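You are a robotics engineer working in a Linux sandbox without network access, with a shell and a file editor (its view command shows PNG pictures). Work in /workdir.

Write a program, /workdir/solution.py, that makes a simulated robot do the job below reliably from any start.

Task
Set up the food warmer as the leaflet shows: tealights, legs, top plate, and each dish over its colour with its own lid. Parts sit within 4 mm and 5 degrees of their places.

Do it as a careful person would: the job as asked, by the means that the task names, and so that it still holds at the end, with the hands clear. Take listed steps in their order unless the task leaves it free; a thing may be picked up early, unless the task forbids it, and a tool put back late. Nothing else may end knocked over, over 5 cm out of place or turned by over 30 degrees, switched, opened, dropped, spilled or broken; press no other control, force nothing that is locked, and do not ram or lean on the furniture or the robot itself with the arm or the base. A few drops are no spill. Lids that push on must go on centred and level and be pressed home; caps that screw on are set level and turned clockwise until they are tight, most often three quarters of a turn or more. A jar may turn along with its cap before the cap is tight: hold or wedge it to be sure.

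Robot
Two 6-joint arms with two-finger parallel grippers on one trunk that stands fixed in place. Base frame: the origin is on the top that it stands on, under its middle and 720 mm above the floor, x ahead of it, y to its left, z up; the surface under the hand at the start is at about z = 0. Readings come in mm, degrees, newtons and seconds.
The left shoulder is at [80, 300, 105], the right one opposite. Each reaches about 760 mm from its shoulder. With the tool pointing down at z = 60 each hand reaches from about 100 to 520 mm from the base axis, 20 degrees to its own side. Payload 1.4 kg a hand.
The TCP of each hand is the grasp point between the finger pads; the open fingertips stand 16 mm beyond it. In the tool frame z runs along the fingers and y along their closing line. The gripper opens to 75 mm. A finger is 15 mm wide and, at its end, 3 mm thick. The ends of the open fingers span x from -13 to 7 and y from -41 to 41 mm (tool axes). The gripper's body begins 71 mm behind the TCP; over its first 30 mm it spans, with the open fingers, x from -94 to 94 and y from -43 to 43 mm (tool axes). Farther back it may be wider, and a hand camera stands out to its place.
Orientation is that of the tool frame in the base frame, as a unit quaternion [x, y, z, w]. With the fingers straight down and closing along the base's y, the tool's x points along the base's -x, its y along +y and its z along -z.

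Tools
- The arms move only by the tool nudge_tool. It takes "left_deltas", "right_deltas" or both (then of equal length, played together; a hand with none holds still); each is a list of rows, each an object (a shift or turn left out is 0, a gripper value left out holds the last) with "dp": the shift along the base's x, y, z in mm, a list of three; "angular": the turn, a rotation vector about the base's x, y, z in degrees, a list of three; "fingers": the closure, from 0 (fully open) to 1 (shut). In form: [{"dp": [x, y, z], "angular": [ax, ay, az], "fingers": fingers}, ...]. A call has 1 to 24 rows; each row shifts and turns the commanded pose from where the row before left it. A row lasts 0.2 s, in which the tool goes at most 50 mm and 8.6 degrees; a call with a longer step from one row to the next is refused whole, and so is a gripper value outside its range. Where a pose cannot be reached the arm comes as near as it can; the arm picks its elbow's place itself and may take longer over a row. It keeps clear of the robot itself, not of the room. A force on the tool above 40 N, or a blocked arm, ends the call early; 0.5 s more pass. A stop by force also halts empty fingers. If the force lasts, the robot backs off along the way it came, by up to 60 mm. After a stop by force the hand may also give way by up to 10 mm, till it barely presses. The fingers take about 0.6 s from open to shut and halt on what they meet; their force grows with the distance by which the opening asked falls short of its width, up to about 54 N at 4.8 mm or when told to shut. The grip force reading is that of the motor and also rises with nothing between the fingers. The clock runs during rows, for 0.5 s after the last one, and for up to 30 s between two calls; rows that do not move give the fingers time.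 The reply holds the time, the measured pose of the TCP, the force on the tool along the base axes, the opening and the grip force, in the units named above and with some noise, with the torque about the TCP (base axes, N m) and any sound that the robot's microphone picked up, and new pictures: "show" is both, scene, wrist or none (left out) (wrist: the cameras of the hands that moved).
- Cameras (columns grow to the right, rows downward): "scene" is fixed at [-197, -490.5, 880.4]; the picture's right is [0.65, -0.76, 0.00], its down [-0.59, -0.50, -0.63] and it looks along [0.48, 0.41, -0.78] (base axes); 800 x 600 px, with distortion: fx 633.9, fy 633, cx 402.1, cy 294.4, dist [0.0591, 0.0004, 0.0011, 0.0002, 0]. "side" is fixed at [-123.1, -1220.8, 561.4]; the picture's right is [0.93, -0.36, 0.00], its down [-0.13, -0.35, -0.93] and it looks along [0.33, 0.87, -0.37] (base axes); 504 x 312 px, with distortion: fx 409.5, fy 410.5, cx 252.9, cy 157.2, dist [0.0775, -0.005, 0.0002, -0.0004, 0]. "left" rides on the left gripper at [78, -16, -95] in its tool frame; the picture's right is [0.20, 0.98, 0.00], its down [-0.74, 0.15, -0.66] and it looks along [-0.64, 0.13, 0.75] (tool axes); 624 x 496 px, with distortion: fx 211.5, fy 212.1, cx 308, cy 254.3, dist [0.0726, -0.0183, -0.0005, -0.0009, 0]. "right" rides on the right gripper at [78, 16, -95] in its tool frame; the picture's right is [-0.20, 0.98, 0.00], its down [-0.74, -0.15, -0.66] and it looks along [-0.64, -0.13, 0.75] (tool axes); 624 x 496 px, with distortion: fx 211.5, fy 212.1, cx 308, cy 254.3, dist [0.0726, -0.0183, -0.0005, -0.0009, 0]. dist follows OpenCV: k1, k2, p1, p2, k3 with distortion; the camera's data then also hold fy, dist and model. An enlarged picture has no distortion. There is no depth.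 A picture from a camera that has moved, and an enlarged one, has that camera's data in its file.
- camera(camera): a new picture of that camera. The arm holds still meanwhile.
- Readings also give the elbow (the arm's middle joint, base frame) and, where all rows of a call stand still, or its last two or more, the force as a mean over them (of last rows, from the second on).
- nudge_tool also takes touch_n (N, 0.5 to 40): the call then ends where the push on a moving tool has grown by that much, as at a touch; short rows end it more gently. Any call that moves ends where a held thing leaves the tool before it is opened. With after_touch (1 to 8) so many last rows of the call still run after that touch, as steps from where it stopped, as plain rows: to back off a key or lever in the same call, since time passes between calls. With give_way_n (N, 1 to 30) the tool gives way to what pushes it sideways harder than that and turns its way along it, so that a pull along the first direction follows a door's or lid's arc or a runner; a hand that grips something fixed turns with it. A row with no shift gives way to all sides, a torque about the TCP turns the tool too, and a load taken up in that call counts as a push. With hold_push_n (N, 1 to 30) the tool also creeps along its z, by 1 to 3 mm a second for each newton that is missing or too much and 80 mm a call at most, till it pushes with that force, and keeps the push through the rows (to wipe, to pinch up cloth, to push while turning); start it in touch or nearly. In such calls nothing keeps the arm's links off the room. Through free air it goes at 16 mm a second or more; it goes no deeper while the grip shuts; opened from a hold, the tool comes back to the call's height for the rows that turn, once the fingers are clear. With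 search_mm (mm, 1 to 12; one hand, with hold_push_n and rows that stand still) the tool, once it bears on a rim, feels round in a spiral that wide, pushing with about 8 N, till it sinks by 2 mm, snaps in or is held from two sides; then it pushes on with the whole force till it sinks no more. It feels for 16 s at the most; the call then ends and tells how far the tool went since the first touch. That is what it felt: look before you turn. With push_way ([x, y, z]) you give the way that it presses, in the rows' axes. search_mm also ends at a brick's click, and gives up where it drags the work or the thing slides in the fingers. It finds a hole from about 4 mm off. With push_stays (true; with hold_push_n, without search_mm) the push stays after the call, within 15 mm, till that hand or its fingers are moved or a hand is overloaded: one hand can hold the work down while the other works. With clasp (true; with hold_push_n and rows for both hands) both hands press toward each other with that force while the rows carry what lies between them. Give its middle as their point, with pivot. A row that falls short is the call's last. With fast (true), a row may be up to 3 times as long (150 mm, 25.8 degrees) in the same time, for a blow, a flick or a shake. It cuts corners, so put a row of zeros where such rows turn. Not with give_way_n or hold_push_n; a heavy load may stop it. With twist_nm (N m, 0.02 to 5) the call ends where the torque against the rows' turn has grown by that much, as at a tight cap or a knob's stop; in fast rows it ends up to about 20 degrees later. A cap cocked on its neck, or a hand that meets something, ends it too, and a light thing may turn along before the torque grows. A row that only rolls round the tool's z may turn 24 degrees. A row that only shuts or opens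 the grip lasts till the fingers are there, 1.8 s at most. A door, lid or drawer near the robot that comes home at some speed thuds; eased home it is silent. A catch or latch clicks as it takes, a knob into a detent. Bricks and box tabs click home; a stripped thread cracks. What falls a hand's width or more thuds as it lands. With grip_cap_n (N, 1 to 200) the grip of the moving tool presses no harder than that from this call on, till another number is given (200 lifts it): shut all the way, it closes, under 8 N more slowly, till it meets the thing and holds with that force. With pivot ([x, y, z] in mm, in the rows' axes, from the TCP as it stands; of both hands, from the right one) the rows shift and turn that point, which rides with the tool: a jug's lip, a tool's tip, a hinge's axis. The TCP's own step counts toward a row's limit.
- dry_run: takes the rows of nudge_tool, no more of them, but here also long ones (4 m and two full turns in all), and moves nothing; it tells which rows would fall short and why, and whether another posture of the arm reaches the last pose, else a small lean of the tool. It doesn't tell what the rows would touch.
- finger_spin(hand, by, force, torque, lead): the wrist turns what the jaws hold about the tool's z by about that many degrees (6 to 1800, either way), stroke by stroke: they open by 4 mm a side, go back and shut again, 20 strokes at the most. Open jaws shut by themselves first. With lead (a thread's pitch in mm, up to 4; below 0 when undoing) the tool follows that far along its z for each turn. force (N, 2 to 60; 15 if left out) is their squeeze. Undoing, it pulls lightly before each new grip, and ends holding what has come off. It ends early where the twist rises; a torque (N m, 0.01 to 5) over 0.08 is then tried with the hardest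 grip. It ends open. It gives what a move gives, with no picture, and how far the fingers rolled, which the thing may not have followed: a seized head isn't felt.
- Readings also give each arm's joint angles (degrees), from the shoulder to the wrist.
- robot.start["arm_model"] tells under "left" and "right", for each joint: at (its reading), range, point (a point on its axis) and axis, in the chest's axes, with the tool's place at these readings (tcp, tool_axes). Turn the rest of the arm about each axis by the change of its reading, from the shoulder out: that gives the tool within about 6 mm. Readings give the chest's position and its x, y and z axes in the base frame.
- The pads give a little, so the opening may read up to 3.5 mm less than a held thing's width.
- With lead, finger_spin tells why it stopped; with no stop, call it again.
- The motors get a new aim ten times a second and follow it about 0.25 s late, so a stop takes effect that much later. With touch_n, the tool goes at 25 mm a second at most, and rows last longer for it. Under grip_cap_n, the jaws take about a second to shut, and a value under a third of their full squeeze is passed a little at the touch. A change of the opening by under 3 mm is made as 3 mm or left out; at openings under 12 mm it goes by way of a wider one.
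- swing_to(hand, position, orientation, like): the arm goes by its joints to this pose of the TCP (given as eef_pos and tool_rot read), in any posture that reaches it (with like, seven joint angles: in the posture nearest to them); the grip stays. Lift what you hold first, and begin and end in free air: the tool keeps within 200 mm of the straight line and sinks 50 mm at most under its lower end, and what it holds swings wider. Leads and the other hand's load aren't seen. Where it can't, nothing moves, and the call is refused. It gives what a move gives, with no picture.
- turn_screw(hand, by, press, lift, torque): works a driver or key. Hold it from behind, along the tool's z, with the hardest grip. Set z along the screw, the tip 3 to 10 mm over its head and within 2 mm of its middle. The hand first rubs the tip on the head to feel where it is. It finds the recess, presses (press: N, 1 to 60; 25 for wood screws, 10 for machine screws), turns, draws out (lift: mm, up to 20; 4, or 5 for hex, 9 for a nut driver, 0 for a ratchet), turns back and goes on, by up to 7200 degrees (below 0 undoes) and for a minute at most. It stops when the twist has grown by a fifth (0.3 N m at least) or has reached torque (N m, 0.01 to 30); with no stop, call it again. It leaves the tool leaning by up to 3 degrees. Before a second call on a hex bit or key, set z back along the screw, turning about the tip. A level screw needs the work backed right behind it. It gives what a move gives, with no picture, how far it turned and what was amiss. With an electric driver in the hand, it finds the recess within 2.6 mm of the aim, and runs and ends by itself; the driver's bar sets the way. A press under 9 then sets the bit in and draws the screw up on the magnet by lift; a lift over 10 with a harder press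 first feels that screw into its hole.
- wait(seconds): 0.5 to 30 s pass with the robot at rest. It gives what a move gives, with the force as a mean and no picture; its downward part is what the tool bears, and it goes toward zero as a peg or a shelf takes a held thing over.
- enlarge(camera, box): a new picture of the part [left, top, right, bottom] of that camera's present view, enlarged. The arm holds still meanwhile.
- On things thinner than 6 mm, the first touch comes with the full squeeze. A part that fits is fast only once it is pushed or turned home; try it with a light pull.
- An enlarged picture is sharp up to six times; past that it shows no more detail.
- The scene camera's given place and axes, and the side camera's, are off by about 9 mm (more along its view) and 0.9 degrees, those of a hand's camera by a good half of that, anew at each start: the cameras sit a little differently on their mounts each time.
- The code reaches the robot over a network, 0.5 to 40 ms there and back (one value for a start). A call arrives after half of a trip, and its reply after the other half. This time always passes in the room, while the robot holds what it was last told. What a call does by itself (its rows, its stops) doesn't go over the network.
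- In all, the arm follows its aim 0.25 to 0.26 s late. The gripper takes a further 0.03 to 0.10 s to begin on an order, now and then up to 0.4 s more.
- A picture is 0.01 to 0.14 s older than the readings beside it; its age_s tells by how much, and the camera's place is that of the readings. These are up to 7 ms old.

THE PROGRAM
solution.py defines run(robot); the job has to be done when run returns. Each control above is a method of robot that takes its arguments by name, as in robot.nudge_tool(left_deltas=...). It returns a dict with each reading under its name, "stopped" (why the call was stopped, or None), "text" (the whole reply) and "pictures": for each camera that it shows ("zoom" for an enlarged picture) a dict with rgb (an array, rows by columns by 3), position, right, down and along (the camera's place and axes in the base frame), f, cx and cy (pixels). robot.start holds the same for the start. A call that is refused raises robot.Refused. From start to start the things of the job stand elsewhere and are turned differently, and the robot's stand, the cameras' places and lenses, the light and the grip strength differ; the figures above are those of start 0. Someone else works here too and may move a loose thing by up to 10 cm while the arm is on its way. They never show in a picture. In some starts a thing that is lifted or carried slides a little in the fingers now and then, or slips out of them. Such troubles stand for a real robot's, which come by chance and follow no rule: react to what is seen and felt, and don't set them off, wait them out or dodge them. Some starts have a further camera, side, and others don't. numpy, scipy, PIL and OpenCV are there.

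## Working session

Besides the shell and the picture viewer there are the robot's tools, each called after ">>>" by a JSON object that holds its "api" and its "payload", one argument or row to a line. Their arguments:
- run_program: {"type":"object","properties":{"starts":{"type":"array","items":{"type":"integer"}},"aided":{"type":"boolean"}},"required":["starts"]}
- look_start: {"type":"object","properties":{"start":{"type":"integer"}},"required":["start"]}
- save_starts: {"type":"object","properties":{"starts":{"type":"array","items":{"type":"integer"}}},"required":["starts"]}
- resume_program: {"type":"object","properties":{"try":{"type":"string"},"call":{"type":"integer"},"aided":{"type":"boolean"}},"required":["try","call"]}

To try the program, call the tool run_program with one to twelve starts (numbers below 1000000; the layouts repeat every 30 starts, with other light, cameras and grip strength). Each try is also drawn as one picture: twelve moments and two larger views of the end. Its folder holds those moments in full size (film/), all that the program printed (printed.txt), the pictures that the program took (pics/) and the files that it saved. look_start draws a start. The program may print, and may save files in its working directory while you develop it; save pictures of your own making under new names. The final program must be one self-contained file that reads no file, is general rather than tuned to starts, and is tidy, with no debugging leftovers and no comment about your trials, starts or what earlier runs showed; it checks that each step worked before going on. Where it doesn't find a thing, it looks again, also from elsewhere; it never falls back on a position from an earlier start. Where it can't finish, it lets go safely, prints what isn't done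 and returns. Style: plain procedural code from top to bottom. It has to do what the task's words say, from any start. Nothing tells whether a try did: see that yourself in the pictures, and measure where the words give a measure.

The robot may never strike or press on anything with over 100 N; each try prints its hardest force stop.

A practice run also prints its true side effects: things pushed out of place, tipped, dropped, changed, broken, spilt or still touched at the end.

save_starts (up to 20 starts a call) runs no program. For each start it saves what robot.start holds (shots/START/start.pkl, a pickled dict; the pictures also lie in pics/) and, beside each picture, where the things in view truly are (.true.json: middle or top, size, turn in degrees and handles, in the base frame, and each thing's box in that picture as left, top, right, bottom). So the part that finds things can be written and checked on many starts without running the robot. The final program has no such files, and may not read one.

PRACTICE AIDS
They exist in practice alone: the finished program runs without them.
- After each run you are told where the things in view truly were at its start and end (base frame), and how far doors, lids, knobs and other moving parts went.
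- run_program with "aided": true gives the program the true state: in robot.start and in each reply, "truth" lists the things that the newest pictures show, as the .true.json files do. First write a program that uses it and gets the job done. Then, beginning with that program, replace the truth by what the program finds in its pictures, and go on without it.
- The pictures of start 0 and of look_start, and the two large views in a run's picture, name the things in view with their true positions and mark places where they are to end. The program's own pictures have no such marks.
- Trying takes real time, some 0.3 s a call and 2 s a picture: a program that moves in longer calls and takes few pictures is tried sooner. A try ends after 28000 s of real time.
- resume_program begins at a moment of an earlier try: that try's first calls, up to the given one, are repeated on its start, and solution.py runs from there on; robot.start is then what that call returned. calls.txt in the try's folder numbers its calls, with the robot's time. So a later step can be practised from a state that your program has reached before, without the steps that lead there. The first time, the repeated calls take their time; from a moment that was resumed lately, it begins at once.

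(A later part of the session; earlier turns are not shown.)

```bash
cd /workdir && cat src/1_models.py src/2_vision.py
```

```text
"""Sets up the food warmer: tealights, legs, top plate, dishes, lids.

The outlines of the known parts are fitted to the hand cameras' pictures. That tells where the parts are and
where the hands truly are, and the difference from the motors' readings is learnt on the way. Lengths are in mm,
angles in degrees, and a pose is a 4 x 4 matrix in the base frame.
"""
from itertools import product

import cv2
import numpy as np
from numpy.linalg import inv, norm
from scipy.linalg import block_diag
from scipy.spatial import Delaunay
from scipy.spatial.transform import Rotation

SIDES = ("left", "right")
COLOURS = ("red", "yellow", "green")


# ---------------------------------------------------------------------------------------------------- poses

def pose(position=(0, 0, 0), rotation=np.eye(3)):
    T = np.zeros(np.broadcast_shapes(np.shape(position)[:-1], np.shape(rotation)[:-2]) + (4, 4))
    T[..., :3, :3], T[..., :3, 3], T[..., 3, 3] = rotation, position, 1
    return T


def turn(degrees):
    degrees = np.asarray(degrees, float)
    return Rotation.from_rotvec(degrees.reshape(-1, 3), degrees=True).as_matrix().reshape(degrees.shape + (3,))


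def upright(x, y, z, yaw=0.0):
    return pose((x, y, z), turn((0, 0, yaw)))


def yaw_of(T):
    return np.degrees(np.arctan2(T[1, 0], T[0, 0]))


def levelled(T):
    return upright(*T[:3, 3], yaw_of(T))


def tilt_of(T):
    return np.degrees(np.arccos(np.clip(T[2, 2], -1, 1)))


def apply(T, points):
    if T.ndim > 2:
        return np.asarray(points, float) @ T[..., :3, :3].swapaxes(-1, -2) + T[..., None, :3, 3]
    return np.asarray(points, float) @ T[:3, :3].T + T[:3, 3]


def shifted(T, step):
    """T moved by step[:3] and turned about its own origin by step[3:], both in base axes."""
    step = np.asarray(step, float)
    return pose(T[..., :3, 3] + step[..., :3], turn(step[..., 3:]) @ T[..., :3, :3])


def raised(T, height):
    return pose(np.multiply.outer(height, (0, 0, 1))) @ T


def spun(angles):
    return pose(rotation=turn(np.multiply.outer(angles, (0, 0, 1))))


def gap(goal, T):
    """The step that takes T to goal."""
    rotation = Rotation.from_matrix(goal[:3, :3] @ T[:3, :3].T)
    return np.r_[goal[:3, 3] - T[:3, 3], rotation.as_rotvec(degrees=True)]


# ---------------------------------------------------------------------------------------------------- meshes

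# For each paint its usual colour, and how far its brightness and its two colour balances stray from that.
PAINTS = {
    "table": ((160, 146, 136), (0.25, 0.08, 0.10)), "wood": ((155, 119, 77), (0.22, 0.07, 0.11)),
    "black": ((47, 41, 37), (0.28, 0.12, 0.16)), "steel": ((127, 111, 92), (0.20, 0.07, 0.09)),
    "walnut": ((78, 46, 25), (0.22, 0.14, 0.22)), "brass": ((125, 84, 22), (0.25, 0.14, 0.35)),
    "wax": ((190, 170, 143), (0.17, 0.07, 0.11)), "glaze": ((132, 119, 102), (0.30, 0.10, 0.16)),
    "red": ((145, 47, 36), (0.28, 0.42, 0.20)), "yellow": ((180, 130, 30), (0.25, 0.12, 0.45)),
    "green": ((56, 95, 45), (0.28, 0.28, 0.25)), "finger": ((52, 47, 44), (0.28, 0.12, 0.16)),
    "foil": ((110, 88, 62), (1, 1, 1)), "unknown": ((128, 128, 128), (1, 1, 1)),
}
PAINT_ID = {name: i for i, name in enumerate(PAINTS)}
UNSURE = [PAINT_ID["foil"], PAINT_ID["unknown"]]
GLOSSY = [PAINT_ID["black"], PAINT_ID["walnut"], PAINT_ID["steel"]]


def circle(radius, z, centre=(0, 0), n=36):
    angles = np.arange(n) * 2 * np.pi / n
    radius *= 1 + (np.pi / n) ** 2 / 3
    return np.c_[centre[0] + radius * np.cos(angles), centre[1] + radius * np.sin(angles), np.full(n, z)]


def rectangle(x0, x1, y0, y1, z):
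    return np.array([(x0, y0, z), (x1, y0, z), (x1, y1, z), (x0, y1, z)], float)


def loft(rings, paints):
    """A skin over anticlockwise rings of points, listed from the bottom up, as points, faces and their paints."""
    n = len(rings[0])
    faces, face_paints = [], []
    for level in range(len(rings) - 1):
        for i in range(n):
            a, b = level * n + i, level * n + (i + 1) % n
            faces += [(a, b, b + n), (a, b + n, a + n)]
            face_paints += [PAINT_ID[paints if isinstance(paints, str) else paints[level]]] * 2
    return np.vstack(rings), np.array(faces), np.array(face_paints)


def lathe(profile, paints, centre=(0, 0), n=36):
    return loft([circle(radius, z, centre, n) for radius, z in profile], paints)


def solid(rings, paint):
    bottom, top = (np.tile(rings[i].mean(axis=0), (len(rings[i]), 1)) for i in (0, -1))
    return loft([bottom] + rings + [top], paint)


def box(x0, x1, y0, y1, z0, z1, paint):
    return solid([rectangle(x0, x1, y0, y1, z) for z in (z0, z1)], paint)


def sheet(border, holes, paint):
    """A flat piece with round holes."""
    points = np.vstack([border] + holes)
    faces = Delaunay(points[:, :2]).simplices
    ring_of = np.concatenate([np.full(len(ring), i) for i, ring in enumerate([border] + holes)])[faces]
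    faces = faces[(ring_of.min(axis=1) == 0) | (ring_of.min(axis=1) != ring_of.max(axis=1))]
    return points, faces, np.full(len(faces), PAINT_ID[paint])


def mesh(*pieces):
    """Joins pieces into one shape that knows its edges and the faces beside each."""
    offsets = np.cumsum([0] + [len(piece[0]) for piece in pieces])
    points, merged = np.unique(np.vstack([piece[0] for piece in pieces]).round(4) + 0.0, axis=0, return_inverse=True)
    faces = merged.ravel()[np.vstack([piece[1] + offset for piece, offset in zip(pieces, offsets)])]
    normals = np.cross(points[faces[:, 1]] - points[faces[:, 0]], points[faces[:, 2]] - points[faces[:, 0]])
    real = norm(normals, axis=1) > 1e-6
    beside = {}
    for i, face in enumerate(faces[real]):
        for k in range(3):
            beside.setdefault(tuple(sorted((face[k], face[k - 1]))), []).append(i)
    middle = (points.min(axis=0) + points.max(axis=0)) / 2
    return {"points": points, "faces": faces[real], "normals": normals[real],
            "paints": np.concatenate([piece[2] for piece in pieces])[real],
            "edges": np.array(list(beside)), "beside": np.array([(pair[0], pair[-1]) for pair in beside.values()]),
            "middle": middle, "radius": norm(points - middle, axis=1).max()}


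# ---------------------------------------------------------------------------------------------------- the kit
# A part's own frame has its origin under its middle. Board, base and plate are long along y, a leg along x.

BOARD_TOP = 8.0
BOARD_HALF = (165, 460)
BASE_TOP = 14.0
BAYS = (98, 0, -98)
SLOTS = (158, -158)
MARK_X = -50
LEG_HEIGHT = 75.0
PLATE_THICKNESS = 4.0
PLATE_RAILS = 12.0
HANDLES = (172, -172)
HANDLE_HEIGHT = 35.0
DISH_UNDER_RIM = 34.0
DISH_HEIGHT = 38.0
LID_SKIRT = 8.0
LEAFLET_LEAN = 24.0


def shape_of(kind, colour=None):
    """The mesh of a part. For the base, colour lists the marks of its bays."""
    if kind == "board":
        return mesh(box(-164.7, 164.7, -459.6, 459.6, -BOARD_TOP, 0, "wood"))
    if kind == "base":
        marks = [sheet(rectangle(MARK_X - 5, MARK_X + 5, y - 25, y + 25, BASE_TOP + 0.3), [], paint)
                 for y, paint in zip(BAYS, colour or ())]
        slots = [box(-50, 50, y - 11.5, y + 11.5, BASE_TOP, 26, "black") for y in SLOTS]
        return mesh(box(-59.5, 59.5, -179.6, 179.6, 0, BASE_TOP, "black"), *marks, *slots)
    if kind == "plate":
        top = PLATE_THICKNESS + 0.2
        holes = [circle(39, top, (0, y)) for y in BAYS]
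        holes += [circle(4.4, top, (x, y), 8) for x in (-36, 36) for y in SLOTS]
        handles = [box(x0, x1, y - 4.5, y + 4.5, z0, z1, "unknown") for y in HANDLES
                   for x0, x1, z0, z1 in ((-33, 33, 30, 40), (-33, -24, 4, 29), (24, 33, 4, 29))]
        return mesh(sheet(rectangle(-56, 56, -180, 180, top), holes, "steel"), *handles)
    if kind == "dish":
        profile = [(0, 0), (32.5, 0), (37.5, 34), (45.9, 34), (45.9, 38), (34.8, 38.3), (30, 3), (0, 3)]
        return mesh(lathe(profile, ["foil", "foil", colour, colour, colour, "glaze", "glaze"]))
    if kind == "lid":
        profile = [(0, 0), (32, 0), (33, 8), (41.8, 8), (41.8, 10.4), (24, 16), (5, 19), (5, 30), (10.5, 32.5),
                   (10.5, 39.5), (7, 42), (0, 42)]
        return mesh(lathe(profile, [colour] * 6 + ["foil"] + ["black"] * 4, n=32))
    if kind == "tealight":
        return mesh(lathe([(0, 0), (19, 0), (18.5, 16.5), (0, 16.5)], ["foil", "foil", "wax"], n=24))
    pins = [lathe([(3.3, LEG_HEIGHT), (3.3, 87.5), (1.5, 89.6), (0, 89.6)], "brass", (x, 0), 8) for x in (-36, 36)]
    return mesh(box(-45, 45, -7, 7, 0, LEG_HEIGHT + 0.2, "walnut"), *pins)


# The room that a part takes, as upright blocks: x, y, half length, half width, rounding, bottom, top.
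# The first block of the board, the base and the plate is a floor that the fingertips may come down to.
BLOCKS = {
    "board": [(0, 0, 2000, 2000, 0, -60, PLATE_RAILS)],
    "base": [(0, 0, 60, 180, 0, 0, BASE_TOP)] + [(0, y, 50, 12, 0, 0, 26) for y in SLOTS],
    "plate": [(0, 0, 56, 180, 0, 0, PLATE_THICKNESS)] + [(0, y, 33, 5, 0, 0, 40) for y in HANDLES],
    "dish": [(0, 0, 0, 0, 46, 0, DISH_HEIGHT)],
    "lid": [(0, 0, 0, 0, 42, 0, 17), (0, 0, 0, 0, 11, 0, 42)],
    "tealight": [(0, 0, 0, 0, 19, 0, 20)],
    "leg": [(0, 0, 45, 7, 0, 0, LEG_HEIGHT)] + [(x, 0, 0, 0, 5, 0, 90) for x in (-36, 36)],
}
FLOORS = ("board", "base", "plate")
ROUND = ("dish", "lid", "tealight")

# Where a part's own paint should (weight > 0) and shouldn't show: weight, height, a rectangle (x, y, half length,
# half width) and the band of distances from that rectangle's border.
TEMPLATES = {
    "board": [(1, 0, (0, 0, *BOARD_HALF), (-30, 0)), (-2.5, 0, (0, 0, *BOARD_HALF), (8, 90))],
    "base": [(1, 14, (0, 0, 60, 180), (-60, -3)), (-1, 14, (0, 0, 60, 180), (6, 22))],
    "plate": [(1, 4, (0, 0, 56, 180), (-15, -2)), (-0.55, 4, (0, 0, 56, 180), (3, 15))]
             + [(-0.15, 4, (0, y, 0, 0), (0, 35)) for y in BAYS],
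    "dish": [(1, 38, (0, 0, 0, 0), (36, 45)), (-0.7, 38, (0, 0, 0, 0), (0, 31)), (-0.3, 38, (0, 0, 0, 0), (50, 58))],
    "lid": [(1, 12, (0, 0, 0, 0), (20, 40)), (-1, 12, (0, 0, 0, 0), (46, 54))],
    "tealight": [(1, 16, (0, 0, 0, 0), (0, 16)), (-1, 16, (0, 0, 0, 0), (22, 28))],
    "leg": [(1 / 3, z, (0, 0, 42, 4), (-5, 1)) for z in (20, 45, 72)] + [(-0.4, 95, (0, 0, 25, 4), (-5, 1))]
           + [(-0.3, 72, (x, 0, 0, 0), (0, 5)) for x in (-55, 55)],
}
OWN_PAINT = {"board": "wood", "base": "black", "plate": "steel", "tealight": "wax", "leg": "walnut"}

# A finger's cross sections in the tool frame: z, from x, to x, and from y, to y beyond its pad.
FINGER = [(-58, -45, 5.5, 3.6, 27.3), (-45, -42, 5.7, 2.8, 21.8), (-25, -40, 6, 1.6, 12.9),
          (-6, -24, 5, 0.1, 6.8), (10, -11.8, 6, 0, 3.7), (16, -5.2, 5.7, 0, 2.5)]
FINGERTIP = 16.0
FULL_OPENING = 75.0


def gripper_shape(opening):
    fingers = [solid([rectangle(x0, x1, *sorted((way * (opening / 2 + y0), way * (opening / 2 + y1))), z)
                      for z, x0, x1, y0, y1 in FINGER], "finger") for way in (1, -1)]
    brackets = [box(-100, 12, *sorted((way * (opening / 2 + 3), way * 68)), -66, -54, "unknown") for way in (1, -1)]
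    return mesh(*fingers, *brackets, box(-100, 12, -68, 68, -150, -66, "unknown"))


def distance_to_rectangle(x, y, half_x, half_y):
    x, y = np.abs(x) - half_x, np.abs(y) - half_y
    return np.hypot(np.maximum(x, 0), np.maximum(y, 0)) + np.minimum(np.maximum(x, y), 0)


# ---------------------------------------------------------------------------------------------------- pictures

def tones(rgb):
    """Brightness and two colour balances, on a scale on which exposure and colour cast only add a constant."""
    logs = np.log(np.asarray(rgb, np.float32) + 12)
    return logs @ np.array([[0.2, 1.2, 0.0], [0.2, -1.2, 1.2], [0.2, 0.0, -1.2]], np.float32)


TONES = tones([colour for colour, _ in PAINTS.values()])
SPREADS = np.array([spread for _, spread in PAINTS.values()])
SHADOW = 0.3


def camera_of(picture):
    axes = np.array([picture["right"], picture["down"], picture["along"]]).T
    return pose(picture["position"], Rotation.from_matrix(axes).as_matrix())


def lens_of(picture):
    K = np.array([[picture["f"], 0, picture["cx"]], [0, picture.get("fy", picture["f"]), picture["cy"]], [0, 0, 1]])
    return K, np.array(picture.get("dist", np.zeros(5)), float)


def project(lens, points):
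    """Pixels of points in the camera's frame; those far outside the view become -1000."""
    K, (k1, k2, p1, p2, _) = lens
    z = np.maximum(points[..., 2], 1e-3)
    x, y = points[..., 0] / z, points[..., 1] / z
    rr = x * x + y * y
    radial = 1 + k1 * rr + k2 * rr * rr
    u = K[0, 0] * (x * radial + 2 * p1 * x * y + p2 * (rr + 2 * x * x)) + K[0, 2]
    v = K[1, 1] * (y * radial + p1 * (rr + 2 * y * y) + 2 * p2 * x * y) + K[1, 2]
    return np.where((rr < 3.2)[..., None], np.stack([u, v], axis=-1), -1000.0)


def rays_of(lens, pixels):
    flat = cv2.undistortPoints(np.asarray(pixels, float).reshape(-1, 1, 2), *lens).reshape(-1, 2)
    return np.c_[flat, np.ones(len(flat))]


def sample(image, pixels):
    pixels = pixels.astype(np.float32)
    return cv2.remap(image, pixels[..., 0], pixels[..., 1], cv2.INTER_LINEAR)


def likeness(view, paint, shadow=0):
    """How much each pixel looks like the paint of that number, from 0 to 1. It may be darker by the shadow."""
    off = view["tones"] - view["cast"] - TONES[paint]
    off[..., 0] -= np.clip(off[..., 0], -shadow, 0)
    return (1 / (1 + (np.sum((off / SPREADS[paint]) ** 2, axis=-1) / 3) ** 3)).astype(np.float32)


def colour_cast(views):
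    """What a camera adds to all tones, judged by the board's wood, the commonest colour of its sort."""
    off = np.vstack([view["tones"][:240:4, ::4].reshape(-1, 3) for view in views]) - TONES[PAINT_ID["wood"]]
    middle = np.zeros(3)
    for width in (2.0, 1.5, 1.0, 1.0, 1.0):
        middle = np.median(off[norm((off - middle) / (0.3, 0.1, 0.14), axis=1) < width], axis=0)
    return middle


def trace(scene, rays):
    """For each ray the depth, the index in the scene and the paint of the first face that it meets."""
    depth = np.full(len(rays), 1e5)
    owner = np.full(len(rays), -1)
    paint = np.full(len(rays), PAINT_ID["table"])
    unit = rays / norm(rays, axis=1, keepdims=True)
    for index, (shape, T) in enumerate(scene):
        near = np.flatnonzero(norm(np.cross(unit, apply(T, shape["middle"])), axis=1) < shape["radius"])
        corners = apply(T, shape["points"])[shape["faces"]]
        front = np.flatnonzero(np.linalg.det(corners) < -1e-3)
        if len(near) and len(front):
            weights = rays[near].astype(np.float32) @ inv(corners[front]).astype(np.float32).transpose(2, 1, 0)
            closeness = np.where(weights.min(axis=0) >= -1e-9, weights.sum(axis=0), 0)
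            reach = 1 / np.maximum(closeness.max(axis=1), 1e-6)
            first = reach < depth[near]
            depth[near[first]], owner[near[first]] = reach[first], index
            paint[near[first]] = shape["paints"][front[closeness.argmax(axis=1)[first]]]
    return depth, owner, paint
< truncated lines 330-400 >
... None]
    off_tone[..., 0] -= np.clip(off_tone[..., 0], -SHADOW, 0)
    off_tone = norm(off_tone / SPREADS[edges["inner"]][:, None], axis=2)
    score = contrast / (1 + (off_tone / 3) ** 4)
    peak = (score[:, 1:-1] >= score[:, :-2]) & (score[:, 1:-1] >= score[:, 2:])
    peak &= np.abs(steps[5:-5]) <= reach[:, None] + 0.5
    nearness = np.exp(-0.5 * (steps[5:-5] / (reach[:, None] + 1)) ** 2)
    best = np.argmax(np.where(peak, np.minimum(score[:, 1:-1], 0.8) * nearness, -1), axis=1)
    rows = np.arange(len(best))
    # Blur swells the small bright disc of a tealight, unless its edge is placed by the amount of light.
    gamma = np.where(edges["inner"] == PAINT_ID["wax"], 2.2, 1)[:, None, None]
    window = colours[rows[:, None], best[:, None] + np.arange(11)] ** gamma
    jump = window[:, -2:].mean(axis=1) - window[:, :2].mean(axis=1)
    slope = np.einsum("nsc,nc->ns", np.diff(window, axis=1), jump)
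    slope = np.maximum(slope - 0.25 * slope.max(axis=1, keepdims=True), 0) + 1e-9
    offset = steps[best + 5] + slope @ (np.arange(10) - 4.5) * 0.5 / slope.sum(axis=1)
    return offset, np.clip((score[rows, best + 1] - 0.15) / 0.3, 0, 1) * peak[rows, best]


def edge_rates(view, edges, camera, pivots):
    """Pixels that each edge moves along its normal for each mm and degree of a step about its pivot."""
    moves = [project(view["lens"], edges["points"] + 0.01 * axis) - edges["pixels"] for axis in np.eye(3)]
    rates = np.sum(np.array(moves) * edges["normals"], axis=2).T / 0.01 @ camera[:3, :3].T
    return np.c_[rates, np.radians(np.cross(apply(camera, edges["points"]) - pivots, rates))]


def fit(views, doubt, things, reaches):
    """Fits the hands' poses in the views and the things' poses to the pictures.

    doubt is the covariance of the views' poses, and each thing has its own. Returns the poses of the views and
    then the things, their covariance, and for each thing how much of its outline should show and which share of
    that does.
    """
    first = [view.get("expected", view["tool"]) for view in views] + [thing["T"] for thing in things]
    poses = [view["tool"] for view in views] + first[len(views):]
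    prior = block_diag(doubt, *[thing["doubt"] for thing in things])
    prior_weight = information = inv(prior)
    shown, support = np.zeros(len(things)), np.zeros(len(things))
    for widest in reaches:
        found = []
        for v, view in enumerate(views):
            camera = poses[v] @ view["mount"]
            scene = [(thing["shape"], inv(camera) @ T) for thing, T in zip(things, poses[len(views):])]
            edges = expected_edges(view, scene + view["in_front"], len(things))
            if edges is not None:
                rates = np.zeros((len(edges["index"]), len(poses), 6))
                column = len(views) + edges["index"]
                rates[:, v] = -edge_rates(view, edges, camera, poses[v][:3, 3])
                rates[np.arange(len(column)), column] = edge_rates(view, edges, camera, np.array(poses)[column, :3, 3])
                rates = rates.reshape(len(column), -1)
                reach = np.minimum(widest, 2 + 2.5 * np.sqrt(np.sum(rates @ prior * rates, axis=1)))
                found.append((rates, *match_edges(view, edges, reach), reach, edges["weight"], edges["index"]))
        if not found:
            break
        rates, offset, clarity, reach, weight, index = (np.concatenate(column) for column in zip(*found))
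        pull = prior_weight @ np.concatenate([gap(a, b) for a, b in zip(first, poses)])
        step = np.zeros(len(prior))
        for shrink in 0.9 * 0.75 ** np.arange(6):
            scale = np.maximum(reach * shrink, 0.9)
            trust = weight * clarity / (1 + ((offset - rates @ step) / scale) ** 2) ** 2 / np.minimum(scale, 2) ** 2
            information = prior_weight + rates.T @ (rates * trust[:, None])
            step = np.linalg.solve(information, pull + rates.T @ (trust * offset))
        poses = [shifted(T, part) for T, part in zip(poses, step.reshape(-1, 6))]
        matched = (clarity > 0.3) & (np.abs(offset - rates @ step) < 1.3)
        shown = np.bincount(index, weight, len(things))
        support = np.bincount(index, weight * matched, len(things)) / np.maximum(shown, 1e-6)
    return poses, inv(information), shown, support


# ---------------------------------------------------------------------------------------------------- finding things

CELL = 3.0
GROUND = np.stack(np.meshgrid(np.arange(0, 720, CELL), np.arange(-690, 690, CELL), indexing="ij"), axis=-1)

# How far a pose may be off: x, y, z in mm, then the turns about x, y, z in degrees.
FIXED = (0.01,) * 6
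SETTLED = (0.3, 0.3, 0.05, 0.02, 0.02, 0.1)
NEAR = (1.5, 1.5, 0.05, 0.02, 0.02, 1)
ROUGH = (8, 8, 0.05, 0.02, 0.02, 5)
ANYWHERE = (40, 40, 0.05, 0.02, 0.02, 10)
RELEASED = (1, 1, 0.7, 1.5, 1.5, 1.5)
ASKEW = (3, 3, 2.5, 3, 3, 3)
TUMBLED = (8, 8, 8, 10, 10, 10)
# The same for a thing between the fingers, about the grasp point and in the tool's axes.
GRIPPED = (1, 1, 0.7, 1.5, 1.5, 1.5)
SUNK = (1.5, 1, 2, 1.5, 2.5, 1.5)
SLID = (3, 1, 3, 2.5, 5, 3)
SWUNG = (7, 1.5, 7, 5, 15, 6)
# And for the plate that hangs by one handle, about that handle and in the plate's axes.
HANGING = (5, 2, 3, 7, 4, 4)


def doubt_for(kind, slack):
    """A round thing's turn doesn't show, and a long thing is seldom far off in angle."""
    scale = (1, 1, 1, 1, 1, 0.001) if kind in ROUND else (1, 1, 1, 0.4, 1, 0.4) if kind in FLOORS else 1
    return np.diag(np.maximum(np.multiply(slack, scale), 0.01) ** 2)


def doubt_in_hand(tool, T, slack):
    """The doubt about the pose T of a thing that may have shifted and swung between the fingers."""
    rates = block_diag(tool[:3, :3], tool[:3, :3])
    rates[:3, 3:] = np.radians(np.cross(tool[:3, :3].T, T[:3, 3] - tool[:3, 3])).T
    return rates * np.square(slack) @ rates.T


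def new_thing(name, kind, colour=None):
    return {"name": name, "kind": kind, "colour": colour, "shape": shape_of(kind, colour), "T": None,
            "seen": False, "placed": False, "failed_grips": [], "alarms": 0}


def foot_of(thing, T):
    """The height of the thing's lowest point if it is at T."""
    return apply(T, thing["shape"]["points"])[:, 2].min()


def own_paint(thing):
    return PAINT_ID[OWN_PAINT.get(thing["kind"], thing["colour"])]


def ground_map(views, likenesses, z):
    """The likeness that the views give to each cell of the level plane at z. The nearest ones count most."""
    total, weights = np.full(GROUND.shape[:2], 0.007), np.full(GROUND.shape[:2], 0.05)
    for view, like in zip(views, likenesses):
        points = apply(inv(view["tool"] @ view["mount"]), np.dstack([GROUND, np.full(GROUND.shape[:2], z)]))
        pixels = project(view["lens"], points)
        weight = sample(view["free"], pixels) * (300 / np.maximum(norm(points, axis=-1), 150)) ** 4
        total += weight * sample(like, pixels)
        weights += weight
    return (total / weights).astype(np.float32)


def guesses(views, thing, floor):
    """Poses at which the pictures' colours speak for such a thing standing on a floor that high, best first."""
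    kind, template = thing["kind"], TEMPLATES[thing["kind"]]
    likenesses = [likeness(view, own_paint(thing)) for view in views]
    maps = {z: ground_map(views, likenesses, floor + z) for z in {entry[1] for entry in template}}
    yaws = [0] if kind in ROUND else range(-30, 31, 2) if kind == "board" else range(-90, 90, 5)
    half = int((thing["shape"]["radius"] + max(entry[3][1] for entry in template)) / CELL) + 2
    x, y = np.mgrid[-half:half + 1, -half:half + 1] * CELL
    scores = np.zeros((len(yaws),) + GROUND.shape[:2], np.float32)
    for score, yaw in zip(scores, np.radians(yaws)):
        u, v = x * np.cos(yaw) + y * np.sin(yaw), y * np.cos(yaw) - x * np.sin(yaw)
        for weight, z, (mid_x, mid_y, half_x, half_y), (near, far) in template:
            distance = distance_to_rectangle(u - mid_x, v - mid_y, half_x, half_y)
            band = ((distance >= near) & (distance <= far)).astype(np.float32)
            score += weight / band.sum() * cv2.filter2D(maps[z], -1, band, borderType=cv2.BORDER_CONSTANT)
    best = scores.max(axis=0)
    peaks = np.argwhere((best == cv2.dilate(best, np.ones((9, 9)))) & (best > min(0.2, best.max() / 2)))
    peaks = sorted(map(tuple, peaks), key=lambda peak: -best[peak])
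    return [upright(*GROUND[peak], floor, yaws[scores[(slice(None),) + peak].argmax()]) for peak in peaks]


def behind(view, things):
    """The view, with these things hiding whatever lies behind them."""
    to_camera = inv(view["tool"] @ view["mount"])
    return dict(view, in_front=view["in_front"] + [(thing["shape"], to_camera @ thing["T"]) for thing in things])


def refit(views, thing, others, T, doubt):
    """Fits one thing alone, from T on, with the cameras and the other things held still: its support and pose."""
    steady = [dict(behind(view, others), expected=view["tool"]) for view in views]
    reaches = (24, 16) * int(doubt[2, 2] > 20) + (12, 8, 5, 3, 2)
    poses, _, shown, support = fit(steady, np.eye(6 * len(views)) * 0.002, [dict(thing, T=T, doubt=doubt)], reaches)
    return support[0] if shown[0] > 5 else 0, poses[-1]


def near_board(things, places):
    """Which places lie on the board or on the table around it, short of the leaflet."""
    near = np.ones(np.shape(places)[:-1], bool)
    for T in [thing["T"] for thing in things if thing["kind"] == "board"]:
        u, v = np.moveaxis((places - T[:2, 3]) @ T[:2, :2], -1, 0)
        near &= (distance_to_rectangle(u, v, *BOARD_HALF) < 120) & (u < BOARD_HALF[0] + 25)
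    return near


def find(views, thing, others, floor):
    """Looks all over the views for the thing standing on a floor that high: its support and pose."""
    tries = [(0, None)]
    for T in guesses(views, thing, floor):
        taken = any(other["kind"] == thing["kind"] and other["colour"] == thing["colour"] and
                    norm(other["T"][:2, 3] - T[:2, 3]) < 28 for other in others)
        if near_board(others, T[:2, 3]) and not taken and len(tries) < 4 and tries[-1][0] < 0.7:
            tries.append(refit(views, thing, others, T, doubt_for(thing["kind"], ROUGH)))
    return max(tries, key=lambda entry: entry[0])


def unexplained(view, paint, others):
    """For each pixel how much more it is like that paint than like what should show there, and the depth of that."""
    height, width = view["free"].shape
    grid = np.dstack(np.meshgrid(np.arange(1.5, width + 2, 4), np.arange(1.5, height + 2, 4)))
    camera, rays = view["tool"] @ view["mount"], rays_of(view["lens"], grid)
    depth, _, paints = trace(behind(view, others)["in_front"], rays)
    ways = rays @ camera[:3, :3].T
    near = near_board(others, camera[:2, 3] + ways[:, :2] * camera[2, 3] / np.maximum(-ways[:, 2:], 1e-3))
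    depth, paints, near = (layer.reshape(grid.shape[:2]).repeat(4, axis=0).repeat(4, axis=1)[:height, :width]
                           for layer in (depth, paints, near))
    evidence = likeness(view, paint) - np.maximum(likeness(view, paints, 1.6 * SHADOW), 0.3)
    evidence = cv2.GaussianBlur(evidence.clip(-0.2, near), (0, 0), 1.2) * view["free"]
    return np.dstack([evidence, cv2.dilate(depth, np.ones((9, 9)))]).astype(np.float32)


def coverage(views, evidence, skin, poses):
    """For each pose, how well the points of a part's skin that would show fall on pixels that speak for it."""
    total = 0
    for view, layers in zip(views, evidence):
        local = inv(view["tool"] @ view["mount"]) @ poses
        points = apply(local, skin[0])
        distance = norm(points, axis=-1)
        facing = np.sum(points * (points - apply(local, skin[0] + skin[1])), axis=-1) / distance / (distance + 200)
        speaks, depth = np.moveaxis(sample(layers, project(view["lens"], points)), -1, 0)
        total = total + np.sum(speaks * np.maximum(facing, 0) * (points[..., 2] < depth + 3), axis=1)
    return total


def wild_guesses(views, thing, others):
    """Poses at which the pictures' colours speak for such a thing lying in any way, found by hill climbing."""
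    shape, paint = thing["shape"], own_paint(thing)
    chance = np.random.default_rng(0)
    area = np.cumsum(norm(shape["normals"], axis=1) * (shape["paints"] == paint))
    faces = np.searchsorted(area, (np.arange(80) + 0.5) / 80 * area[-1])
    points = np.einsum("nk,nkc->nc", chance.dirichlet((1, 1, 1), 80), shape["points"][shape["faces"][faces]])
    middle = points.mean(axis=0)
    skin = points - middle, shape["normals"][faces] / norm(shape["normals"][faces], axis=1, keepdims=True)
    evidence = [unexplained(view, paint, others) for view in views]
    heights = np.arange(15, 140, 15)
    maps = np.array([cv2.GaussianBlur(ground_map(views, [layers[..., 0].clip(0) for layers in evidence], z), (0, 0),
                                      shape["radius"] / 3 / CELL) for z in heights])
    best = maps.max(axis=0) * near_board(others, GROUND)
    peaks = np.argwhere((best == cv2.dilate(best, np.ones((13, 13)))) & (best >= best.max() / 3))
    peaks = peaks[np.argsort(-best[tuple(peaks.T)])[:6]].repeat(80, axis=0)
    levels = heights[maps[:, peaks[:, 0], peaks[:, 1]].argmax(axis=0)]
    poses = pose(np.c_[GROUND[tuple(peaks.T)], levels], Rotation.random(len(peaks), chance).as_matrix())
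    for count, stride in zip(np.geomspace(240, 12, 24).astype(int), np.geomspace(1, 0.07, 24)):
        steps = chance.normal(size=(480 // len(poses) + 2, len(poses), 6)) * stride * (12, 12, 12, 25, 25, 25)
        steps[0] = 0
        trials = shifted(poses, steps)
        scores = coverage(views, evidence, skin, trials.reshape(-1, 4, 4)).reshape(steps.shape[:2])
        kept = np.argsort(-scores.max(axis=0))[:count]
        poses = trials[scores.argmax(axis=0)[kept], kept]
    distinct = []
    for T in poses:
        if all(norm(T[:3, 3] - other[:3, 3]) > 15 or abs(T[:3, 2] @ other[:3, 2]) < 0.9 for other in distinct):
            distinct.append(T)
    either_way_up = [T @ pose(rotation=turn((flip, 0, 0))) @ pose(-middle) for T in distinct[:3] for flip in (0, 180)]
    return [T for T in either_way_up if tilt_of(T) < 130]


def read_marks(views, base):
    """Turns the base's frame so that its marks lie at -x, and notes their colours bay by bay."""
    height = base["T"][2, 3] + BASE_TOP
    maps = {colour: ground_map(views, [likeness(view, PAINT_ID[colour]) for view in views], height)
            for colour in COLOURS}
    for T in (base["T"], base["T"] @ upright(0, 0, 0, 180)):
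        marks = []
        for y in BAYS:
            points = apply(T, [(MARK_X + dx, y + dy, 0) for dx in (-2, 0, 2) for dy in range(-18, 19, 4)])
            cells = (points[None, :, :2] - GROUND[0, 0])[..., ::-1] / CELL
            marks += [colour for colour in COLOURS if sample(maps[colour], cells).mean() > 0.3]
        if sorted(marks) == sorted(COLOURS):
            base.update(T=T, colour=marks, shape=shape_of("base", marks))
            return True
    return False
```

```bash
cd /workdir && cat src/3_arms.py src/4_motion.py
```

```text
# ---------------------------------------------------------------------------------------------------- arms

def read_tool(reply, side):
    return pose(reply[side + "_eef_pos"], Rotation.from_quat(reply[side + "_tool_rot"]).as_matrix())


def new_arm(start, side):
    """An arm's measures from the robot's own model, and what will be learnt about its errors."""
    model = start["arm_model"][side]
    points = np.array(model["point"])[[0, 1, 3, 4, 5, 6]] + start["chest position"]
    axes = np.array(model["axis"])[[0, 1, 3, 4, 5, 6]]
    tool = pose(np.add(model["tcp"], start["chest position"]), np.array(model["tool_axes"]).T)
    wrist = points[5] + axes[5] * np.dot(points[4] - points[5], axes[5])
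    forearm = points[3] - points[2]
    read = read_tool(start, side)
    mount = inv(read) @ camera_of(start["pictures"][side])
    return {"side": side, "foot": points[0, :2], "shoulder": (norm(points[1, :2] - points[0, :2]), points[1, 2]),
            "upper": norm(points[2] - points[1]), "fore": norm(forearm), "drop": norm(points[3] - wrist),
            "wrist": apply(inv(tool), wrist), "pitch_limit": model["range"][4][1], "roll_limit": model["range"][6][1],
            "pitch_zero": model["at"][4] - np.degrees(np.arcsin(forearm[2] / norm(forearm)) + np.arcsin(tool[2, 0])),
            "read_mount": mount, "mount": mount, "cast": np.zeros(3),
            "errors": np.zeros(15), "error_doubt": np.diag(np.square(OFFSETS + DRIFT)),
            "read": read, "aim": read, "last_look": read, "opening": start[side + "_opening"],
            "held": None, "in_hand": None, "span": None, "outward": 1 if side == "left" else -1}


# An arm's errors: an offset at each joint and a steady shift, then the drift of the hand that these leave unexplained.
OFFSETS = (1.0, 0.7, 0.8, 3.0, 2.5, 2.5, 8, 8, 5)
DRIFT = (0.9, 0.9, 1.1, 0.3, 0.3, 0.25)


def posture(arm, T):
    """For tool poses: how the tool moves with each of the arm's errors, and how many degrees are to spare."""
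    tcp, z = T[..., :3, 3], T[..., :3, 2]
    wrist = tcp + T[..., :3, :3] @ arm["wrist"]
    out = wrist - (*arm["foot"], 0)
    out[..., 2] = 0
    out /= norm(out, axis=-1, keepdims=True)
    up = np.broadcast_to((0, 0, 1.0), out.shape)
    across = np.cross(up, out)
    nod = np.cross(z, across)
    nod /= norm(nod, axis=-1, keepdims=True)
    shoulder = (*arm["foot"], arm["shoulder"][1]) + arm["shoulder"][0] * out
    knuckle = wrist + arm["drop"] * np.cross(nod, across)
    span = norm(knuckle - shoulder, axis=-1)
    rise = np.arctan2((knuckle - shoulder)[..., 2], np.sum((knuckle - shoulder) * out, axis=-1))
    a, b = arm["upper"], arm["fore"]
    upper_rise = rise + np.arccos(np.clip((a * a + span * span - b * b) / (2 * a * span), -1, 1))
    fore_rise = rise - np.arccos(np.clip((b * b + span * span - a * a) / (2 * b * span), -1, 1))
    elbow = shoulder + a * (np.cos(upper_rise)[..., None] * out + np.sin(upper_rise)[..., None] * up)
    pitch = arm["pitch_zero"] + np.degrees(fore_rise - np.arcsin(nod[..., 2]))
    roll = np.degrees(np.arccos(np.clip(-np.sum(T[..., :3, 0] * nod, axis=-1), -1, 1)))
    bend = np.degrees(upper_rise - fore_rise)
    spare = np.minimum.reduce([arm["pitch_limit"] - pitch, arm["roll_limit"] - roll, (bend - 22) / 2, (145 - bend) / 2])
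    joints = [(up, shoulder - arm["shoulder"][0] * out), (across, shoulder), (across, elbow), (across, knuckle),
              (nod, wrist), (z, wrist)]
    rates = np.stack([np.concatenate([np.radians(np.cross(axis, tcp - point)), axis], axis=-1)
                      for axis, point in joints], axis=-1)
    steady = np.broadcast_to(np.c_[np.eye(6)[:, :3], np.eye(6)], rates.shape[:-1] + (9,))
    return np.concatenate([rates, steady], axis=-1), spare


def true_pose(arm, read):
    return shifted(read, posture(arm, read)[0] @ arm["errors"])


def reading_for(arm, T):
    """What the motors read when the tool truly is at T."""
    read = T
    for _ in range(3):
        read = shifted(T, -posture(arm, read)[0] @ arm["errors"])
    return read


def tool_of(arm):
    return true_pose(arm, arm["read"])


def spare_at(arm, T):
    return posture(arm, reading_for(arm, T))[1]


def forget_drift(arm):
    """What the last look told of the hand's drift holds the less, the farther the hand has moved since."""
    step = gap(arm["read"], arm["last_look"])
    keep = np.r_[np.ones(9), np.full(6, 0.9 * np.exp(-norm(step[:3]) / 200 - norm(step[3:]) / 60))]
    arm["errors"] = arm["errors"] * keep
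    arm["error_doubt"] = arm["error_doubt"] * np.outer(keep, keep) + np.diag((1 - keep ** 2) * np.r_[[0] * 9, DRIFT] ** 2)
    arm["last_look"] = arm["read"]


def view_of(arm, picture):
    """A hand camera's picture, with the pose of the hand as far as it is known and the gripper in front."""
    read = camera_of(picture) @ inv(arm["read_mount"])
    rgb = picture["rgb"].astype(np.float32)
    gripper = gripper_shape(arm["opening"])
    free = np.ones(rgb.shape[:2], np.float32)
    for face in project(lens_of(picture), apply(inv(arm["mount"]), gripper["points"]))[gripper["faces"]]:
        if face.min() > -500:
            cv2.fillConvexPoly(free, face.round().astype(np.int32), 0)
    free[int(0.78 * len(free)):] = 0
    return {"arm": arm, "rgb": rgb, "tones": tones(cv2.blur(rgb, (2, 2), anchor=(0, 0))), "lens": lens_of(picture),
            "cast": arm["cast"], "read": read, "tool": true_pose(arm, read), "mount": arm["mount"],
            "in_front": [(gripper, inv(arm["mount"]))], "free": cv2.erode(free, np.ones((7, 7)))}


def calibrate_mount(arm, pictures):
    """Finds how the camera truly sits on the hand, from where it shows the open fingers. Tells whether they fit."""
    views = [dict(view_of(arm, picture), tool=np.eye(4), in_front=[]) for picture in pictures]
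    fingers, doubt = {"shape": gripper_shape(arm["opening"])}, np.diag([25] * 3 + [0.09] * 3)
    tries = [refit(views, fingers, [], pose(shift), doubt) for shift in product((-9, 0, 9), repeat=3)]
    support, T = refit(views, fingers, [], max(tries, key=lambda entry: entry[0])[1], doubt)
    arm["mount"] = inv(T) @ arm["mount"]
    return support > 0.7


def locate(arms, views, things, reaches):
    """Fits the views and the things, and learns from it how the arms' readings err. Returns what fit tells."""
    rates = np.zeros((len(views), 6, len(arms), 15))
    for i, view in enumerate(views):
        view["expected"] = true_pose(view["arm"], view["read"])
        rates[i, :, SIDES.index(view["arm"]["side"])] = posture(view["arm"], view["read"])[0]
    rates = rates.reshape(6 * len(views), -1)
    error_doubt = block_diag(*[arms[side]["error_doubt"] for side in SIDES])
    own = np.tile(DRIFT, len(views)) * (0.7 if len(views) > 2 else 0.15)
    doubt = rates @ error_doubt @ rates.T + np.diag(own ** 2)
    poses, after, shown, support = fit(views, doubt, things, reaches)
    gain = error_doubt @ rates.T @ inv(doubt)
    lesson = gain @ np.concatenate([gap(T, view["read"]) - gap(view["expected"], view["read"])
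                                    for T, view in zip(poses, views)])
    error_doubt -= gain @ (doubt - after[:len(doubt), :len(doubt)]) @ gain.T
    for i, side in enumerate(SIDES):
        arms[side]["errors"] = arms[side]["errors"] + lesson[15 * i:15 * i + 15]
        arms[side]["error_doubt"] = error_doubt[15 * i:15 * i + 15, 15 * i:15 * i + 15]
    for view, T in zip(views, poses):
        view["tool"] = view["expected"] = T
    return poses[len(views):], shown, support


# ---------------------------------------------------------------------------------------------------- room to move

def known(job, *but):
    return [thing for thing in job["things"] if thing["T"] is not None and thing not in but]


def holders(job, thing):
    return [side for side in SIDES if job["arms"][side]["held"] is thing]


def hand_points(arm, opening):
    """Points on the fingers, and points on the rest of the hand with its camera, in the tool frame."""
    sections = [[np.interp(z, np.array(FINGER)[:, 0], column) for column in np.array(FINGER).T]
                for z in (-58, -45, -35, -25, -15, -6, 2, 10, 16)]
    fingers = [(x, way * (opening / 2 + y), z) for z, x0, x1, y0, y1 in sections
               for x in np.linspace(x0, x1, 4) for y in (y0, y1) for way in (1, -1)]
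    brackets = [(x, way * (opening / 2 + y), -52) for x in range(-100, -50, 13) for y in (3, 15, 27) for way in (1, -1)]
    body = [(x, y, -71) for x in np.linspace(-94, 10, 8) for y in np.linspace(-50, 50, 8)]
    lens = arm["mount"][:3, 3]
    camera = [lens + (x, y, z) for x in (-12, 0, 12, 24) for y in (-19, -7, 7, 19) for z in (-24, 12)]
    camera += [lens * (share, share, 1) for share in (0.25, 0.4, 0.55, 0.7)]
    return np.array(fingers), np.array(brackets + body + camera)


def bulk(kind):
    """Points under and over the body of a part, out to its rim, in its own frame."""
    _, _, half_x, half_y, rounding, bottom, top = BLOCKS[kind][0]
    grid = np.mgrid[-1:1:8j, -1:1:8j].reshape(2, -1).T
    spread = grid * (half_x, half_y) + rounding * grid * (np.abs(grid).max(axis=1) / norm(grid, axis=1))[:, None]
    return np.vstack([np.c_[spread, np.full(len(grid), z)] for z in (bottom, top)])


def blocks_of(thing):
    """An upright frame for the thing, and the blocks that it fills there."""
    if tilt_of(thing["T"]) < 8:
        return levelled(thing["T"]), BLOCKS[thing["kind"]]
    level_axis = thing["T"][:, np.argmin(np.abs(thing["T"][2, :2]))]
    frame = spun(np.degrees(np.arctan2(level_axis[1], level_axis[0])))
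    points = apply(inv(frame) @ thing["T"], thing["shape"]["points"])
    low, high = points.min(axis=0), points.max(axis=0)
    return frame, [(*(low + high)[:2] / 2, *(high - low)[:2] / 2, 0, low[2], high[2])]


def gaps_to_blocks(things, points, floors=True):
    """How far beside and how far above each block the points are."""
    beside, above = [np.full(points.shape[:-1], 1e3)], [np.full(points.shape[:-1], 1e3)]
    for thing in things:
        frame, blocks = blocks_of(thing)
        u, v, w = np.moveaxis(apply(inv(frame), points), -1, 0)
        for x, y, half_x, half_y, rounding, _, top in blocks[thing["kind"] in FLOORS and not floors:]:
            beside.append(distance_to_rectangle(u - x, v - y, half_x, half_y) - rounding)
            above.append(w - top)
    return np.array(beside), np.array(above)


def gap_to_leaflet(job, points):
    """How far the points are in front of the nearest that the leaflet can lean behind the board."""
    if job["board"]["T"] is None:
        return np.full(points.shape[:-1], 1e3)
    u, _, w = np.moveaxis(apply(inv(job["board"]["T"]), points), -1, 0)
    lean = np.radians(LEAFLET_LEAN)
    return (BOARD_HALF[0] + 6 - u) * np.cos(lean) + (w + BOARD_TOP) * np.sin(lean)


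def room_around(job, things, points, floors=True):
    beside, above = gaps_to_blocks(things, points, floors)
    return np.minimum(np.maximum(beside, above).min(axis=0), gap_to_leaflet(job, points)).min(axis=-1)


def lift_needed(job, arm, tools):
    """How much higher each tool pose has to be for the hand and its load to pass over everything.

    A leg has room to slide a long way down between the fingers, and a load that isn't made out may hang anyhow.
    """
    points = np.vstack(hand_points(arm, arm["opening"]))
    points = apply(tools, points)
    if arm["held"]:
        sag = 45 if not arm["held"]["seen"] else 24 if arm["held"]["kind"] == "leg" else 4
        load = apply(raised(tools @ arm["in_hand"], -sag), bulk(arm["held"]["kind"]))
        points = np.concatenate([points, load], axis=-2)
    beside, above = gaps_to_blocks(known(job, arm["held"]), points)
    over_things = np.where(beside < 20, 14 - above, -1e3).max(axis=0)
    off_leaflet = (7 - gap_to_leaflet(job, points)) / np.sin(np.radians(LEAFLET_LEAN))
    return np.maximum(over_things, off_leaflet).max(axis=-1)


def azimuth(arm, T):
    return np.degrees(np.arctan2(T[..., 1, 3] - arm["foot"][1], T[..., 0, 3] - arm["foot"][0]))


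def swung(arm, angles):
    """A turn about the arm's own upright axis."""
    return pose((*arm["foot"], 0)) @ spun(angles) @ pose((*-arm["foot"], 0))


def leaned(arm, tools, angles):
    """The tool poses with the fingers pointing farther out, which gives the arm more reach and height."""
    bearing = np.radians(azimuth(arm, tools))
    axis = np.stack([np.sin(bearing), -np.cos(bearing), 0 * bearing], axis=-1)
    return shifted(tools, np.concatenate([0 * axis, axis * np.asarray(angles)[..., None]], axis=-1))


def within_reach(arm, readings):
    """The poses, each leaned as far as the arm needs to get there."""
    for _ in range(30):
        short = posture(arm, readings)[1] < 1
        if not short.any():
            break
        readings = leaned(arm, readings, 0.5 * short)
    return readings


def cleared(job, paths):
    """The paths raised over what lies below them, and leaned where one hand needs that to reach."""
    arms = job["arms"]
    first = next(iter(paths.values()))
    along = np.r_[0, np.cumsum(norm(np.diff(first[:, :2, 3], axis=0), axis=1) + 2)]
    apart = np.abs(along - along[:, None])
    lean = np.zeros(len(first))
    for _ in range(14):
        result = {side: leaned(arms[side], path, lean) for side, path in paths.items()}
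        lift = np.max([lift_needed(job, arms[side], path) for side, path in result.items()], axis=0)
        height = first[:, 2, 3] + np.maximum(lift, 0)
        height = np.max(height - 0.7 * apart, axis=1)
        height = np.minimum(np.maximum.accumulate(height), np.maximum.accumulate(height[::-1])[::-1])
        result = {side: raised(path, height - first[:, 2, 3]) for side, path in result.items()}
        spare = np.min([spare_at(arms[side], path) for side, path in result.items()], axis=0)
        if spare.min() > 1.5 or len(paths) > 1:
            break
        lean = np.max(lean + 2.5 * (spare <= 1.5) - 0.2 * apart, axis=1)
    if spare.min() < -3:
        raise RuntimeError("no way within reach")
    return result


# ---------------------------------------------------------------------------------------------------- moving

def carried_pose(job, thing):
    """Where the thing is, judged by the one or two hands that hold it."""
    cross = np.vstack([np.eye(3), -np.eye(3)]) * 15
    arms = [job["arms"][side] for side in holders(job, thing)]
    own = np.vstack([apply(inv(arm["in_hand"]), cross) for arm in arms])
    there = np.vstack([apply(tool_of(arm), cross) for arm in arms])
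    rotation = Rotation.align_vectors(there - there.mean(axis=0), own - own.mean(axis=0))[0].as_matrix()
    return pose(there.mean(axis=0) - rotation @ own.mean(axis=0), rotation)


def nudge(job, rows, **options):
    """Plays rows, takes in the readings, and notices a stop or a load that has left the fingers."""
    arms = job["arms"]
    reply = job["robot"].nudge_tool(**{side + "_deltas": part for side, part in rows.items()}, **options)
    moving = any("dp" in row for part in rows.values() for row in part)
    stop = reply["stopped"] or ("out of reach" if moving and "out of reach" in reply["text"] else None)
    if stop:
        reply = job["robot"].wait(seconds=1.5)
    for side, arm in arms.items():
        arm["read"], arm["opening"] = read_tool(reply, side), reply[side + "_opening"]
        for row in rows.get(side, ()):
            arm["aim"] = shifted(arm["aim"], row.get("dp", [0] * 3) + row.get("angular", [0] * 3))
    if stop:
        accept_lag(job, rows)
    for arm in arms.values():
        if arm["held"]:
            arm["held"]["T"] = carried_pose(job, arm["held"])
    for arm in arms.values():
        if arm["held"] and arm["opening"] < 0.4 * arm["span"]:
            stop = f"the {arm['held']['name']} slipped out of the {arm['side']} hand"
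            arm["held"]["seen"], arm["held"] = False, None
    if stop:
        raise RuntimeError(stop)


def accept_lag(job, sides):
    """Takes the distance by which these hands now trail their commands as what they do in free air."""
    for side in sides:
        job["arms"][side]["aim"] = job["arms"][side]["read"]


def play(job, aims, pace):
    """Commands the hands through lists of readings, at no more than pace mm a row."""
    steps = {}
    for side, path in aims.items():
        arm = job["arms"][side]
        path = [arm["aim"], *within_reach(arm, np.reshape(path, (-1, 4, 4)))]
        steps[side] = np.array([gap(b, a) for a, b in zip(path, path[1:])])
    sizes = [np.maximum(norm(part[:, :3], axis=1) / pace, norm(part[:, 3:], axis=1) / min(pace / 2, 7))
             for part in steps.values()]
    counts = np.maximum(np.ceil(np.max(sizes, axis=0)), 1).astype(int)
    rows = {side: [{"dp": step[:3].tolist(), "angular": step[3:].tolist()}
                   for step in np.repeat(part / counts[:, None], counts, axis=0)] + [{}] for side, part in steps.items()}
    for first in range(0, counts.sum() + 1, 24):
        nudge(job, {side: part[first:first + 24] for side, part in rows.items()})


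def glide(job, paths, pace):
    """Takes the hands through true poses."""
    play(job, {side: reading_for(job["arms"][side], np.asarray(path)) for side, path in paths.items()}, pace)


def settle(job, goals, within=0.7):
    """Works against the joints' friction until the hands, or the foot of what one holds, are at the goals."""
    arms = {side: job["arms"][side] for side in goals}
    glide(job, goals, 6)
    for attempt in range(6):
        aims, worst = {}, 0
        for side, arm in arms.items():
            if norm(np.minimum(gap(arm["aim"], arm["read"])[:3], (100, 100, 0))) > 7:
                glide(job, {side: raised(tool_of(arm), 6) for side, arm in arms.items()}, 6)
                raise RuntimeError("something is in the hand's way")
            point = pose(arm["in_hand"][:3, 3]) if arm["held"] and len(goals) == 1 else np.eye(4)
            miss = gap(goals[side] @ point, tool_of(arm) @ point)
            miss[2] *= abs(miss[2]) > 1.5 * within
            miss[3:] *= attempt < 2 and norm(miss[3:]) > within
            worst = max(worst, norm(miss * (1, 1, 0.5, 1, 1, 1)))
            aims[side] = shifted(arm["aim"] @ point, np.clip(miss, -3, 3)) @ inv(point)
        if worst < within or attempt == 5:
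            break
        play(job, aims, 6)
    accept_lag(job, goals)


def push_along(job, goals, way, step, steered_to):
    """Moves the hands that way in small steps, to the goals or until something bars the way with a few newtons.

    They are kept on their lines while more than steered_to is left to go. Tells how much is left in the end.
    """
    arms = {side: job["arms"][side] for side in goals}

    def misses():
        return {side: gap(goals[side], tool_of(arm))[:3] for side, arm in arms.items()}

    def strains():
        return {side: gap(arm["aim"], arm["read"])[:3] @ way for side, arm in arms.items()}

    while (left := max(miss @ way for miss in misses().values())) > 0.7 and max(strains().values()) < 8:
        aims = {}
        for side, miss in misses().items():
            move = way * (miss @ way - max(left - step, -0.5)) + (miss - way * (miss @ way)) * 0.7 * (left > steered_to)
            aims[side] = pose(move) @ arms[side]["aim"]
        play(job, aims, 6)
    if max(strains().values()) > 4:
        play(job, {side: pose(way * min(2 - lag, 0)) @ arms[side]["aim"] for side, lag in strains().items()}, 3)
    return left


def travel(job, goals, stay_clear=False):
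    """Moves the hands straight up, across above everything, and straight down to the goals."""
    lines = {}
    for side, goal in goals.items():
        arm = job["arms"][side]
        first, last = (azimuth(arm, T) * (len(goals) == 1) for T in (tool_of(arm), goal))
        start = swung(arm, -first) @ tool_of(arm)
        lines[side] = first, last, start, gap(swung(arm, -last) @ goal, start)
    length = max(norm(step[:3]) + 3 * norm(step[3:]) + 6 * abs(last - first) for first, last, _, step in lines.values())
    shares = np.linspace(0, 1, int(length / 20) + 2)
    paths = cleared(job, {side: swung(job["arms"][side], first + shares * (last - first)) @
                          shifted(start, np.outer(shares, step)) for side, (first, last, start, step) in lines.items()})
    glide(job, paths, 30)
    accept_lag(job, goals)
    if not stay_clear:
        glide(job, goals, 8)


def set_fingers(job, sides, opening, force=200):
    closure = float(np.clip(1 - opening / FULL_OPENING, 0, 1))
    nudge(job, {side: [{"fingers": closure}, {}, {}] for side in sides}, grip_cap_n=force)


def go_to_post(job, side, radius, bearing, height, lean=0):
    """Moves a hand to a place above the things; the bearing counts toward the arm's own side."""
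    arm = job["arms"][side]
    post = swung(arm, bearing * arm["outward"]) @ pose((*(arm["foot"] + (radius, 0)), height), DOWN)
    if norm(gap(leaned(arm, post, lean), tool_of(arm))[:2]) > 15:
        travel(job, {side: leaned(arm, post, lean)}, stay_clear=True)


def park(job, sides):
    for side in sides:
        go_to_post(job, side, *PARKING[side])


DOWN = np.diag([-1.0, 1.0, -1.0])
DOWNWARD = DOWN[2]
PARKING = {"left": (200, 10, 160), "right": (200, 40, 160)}
```

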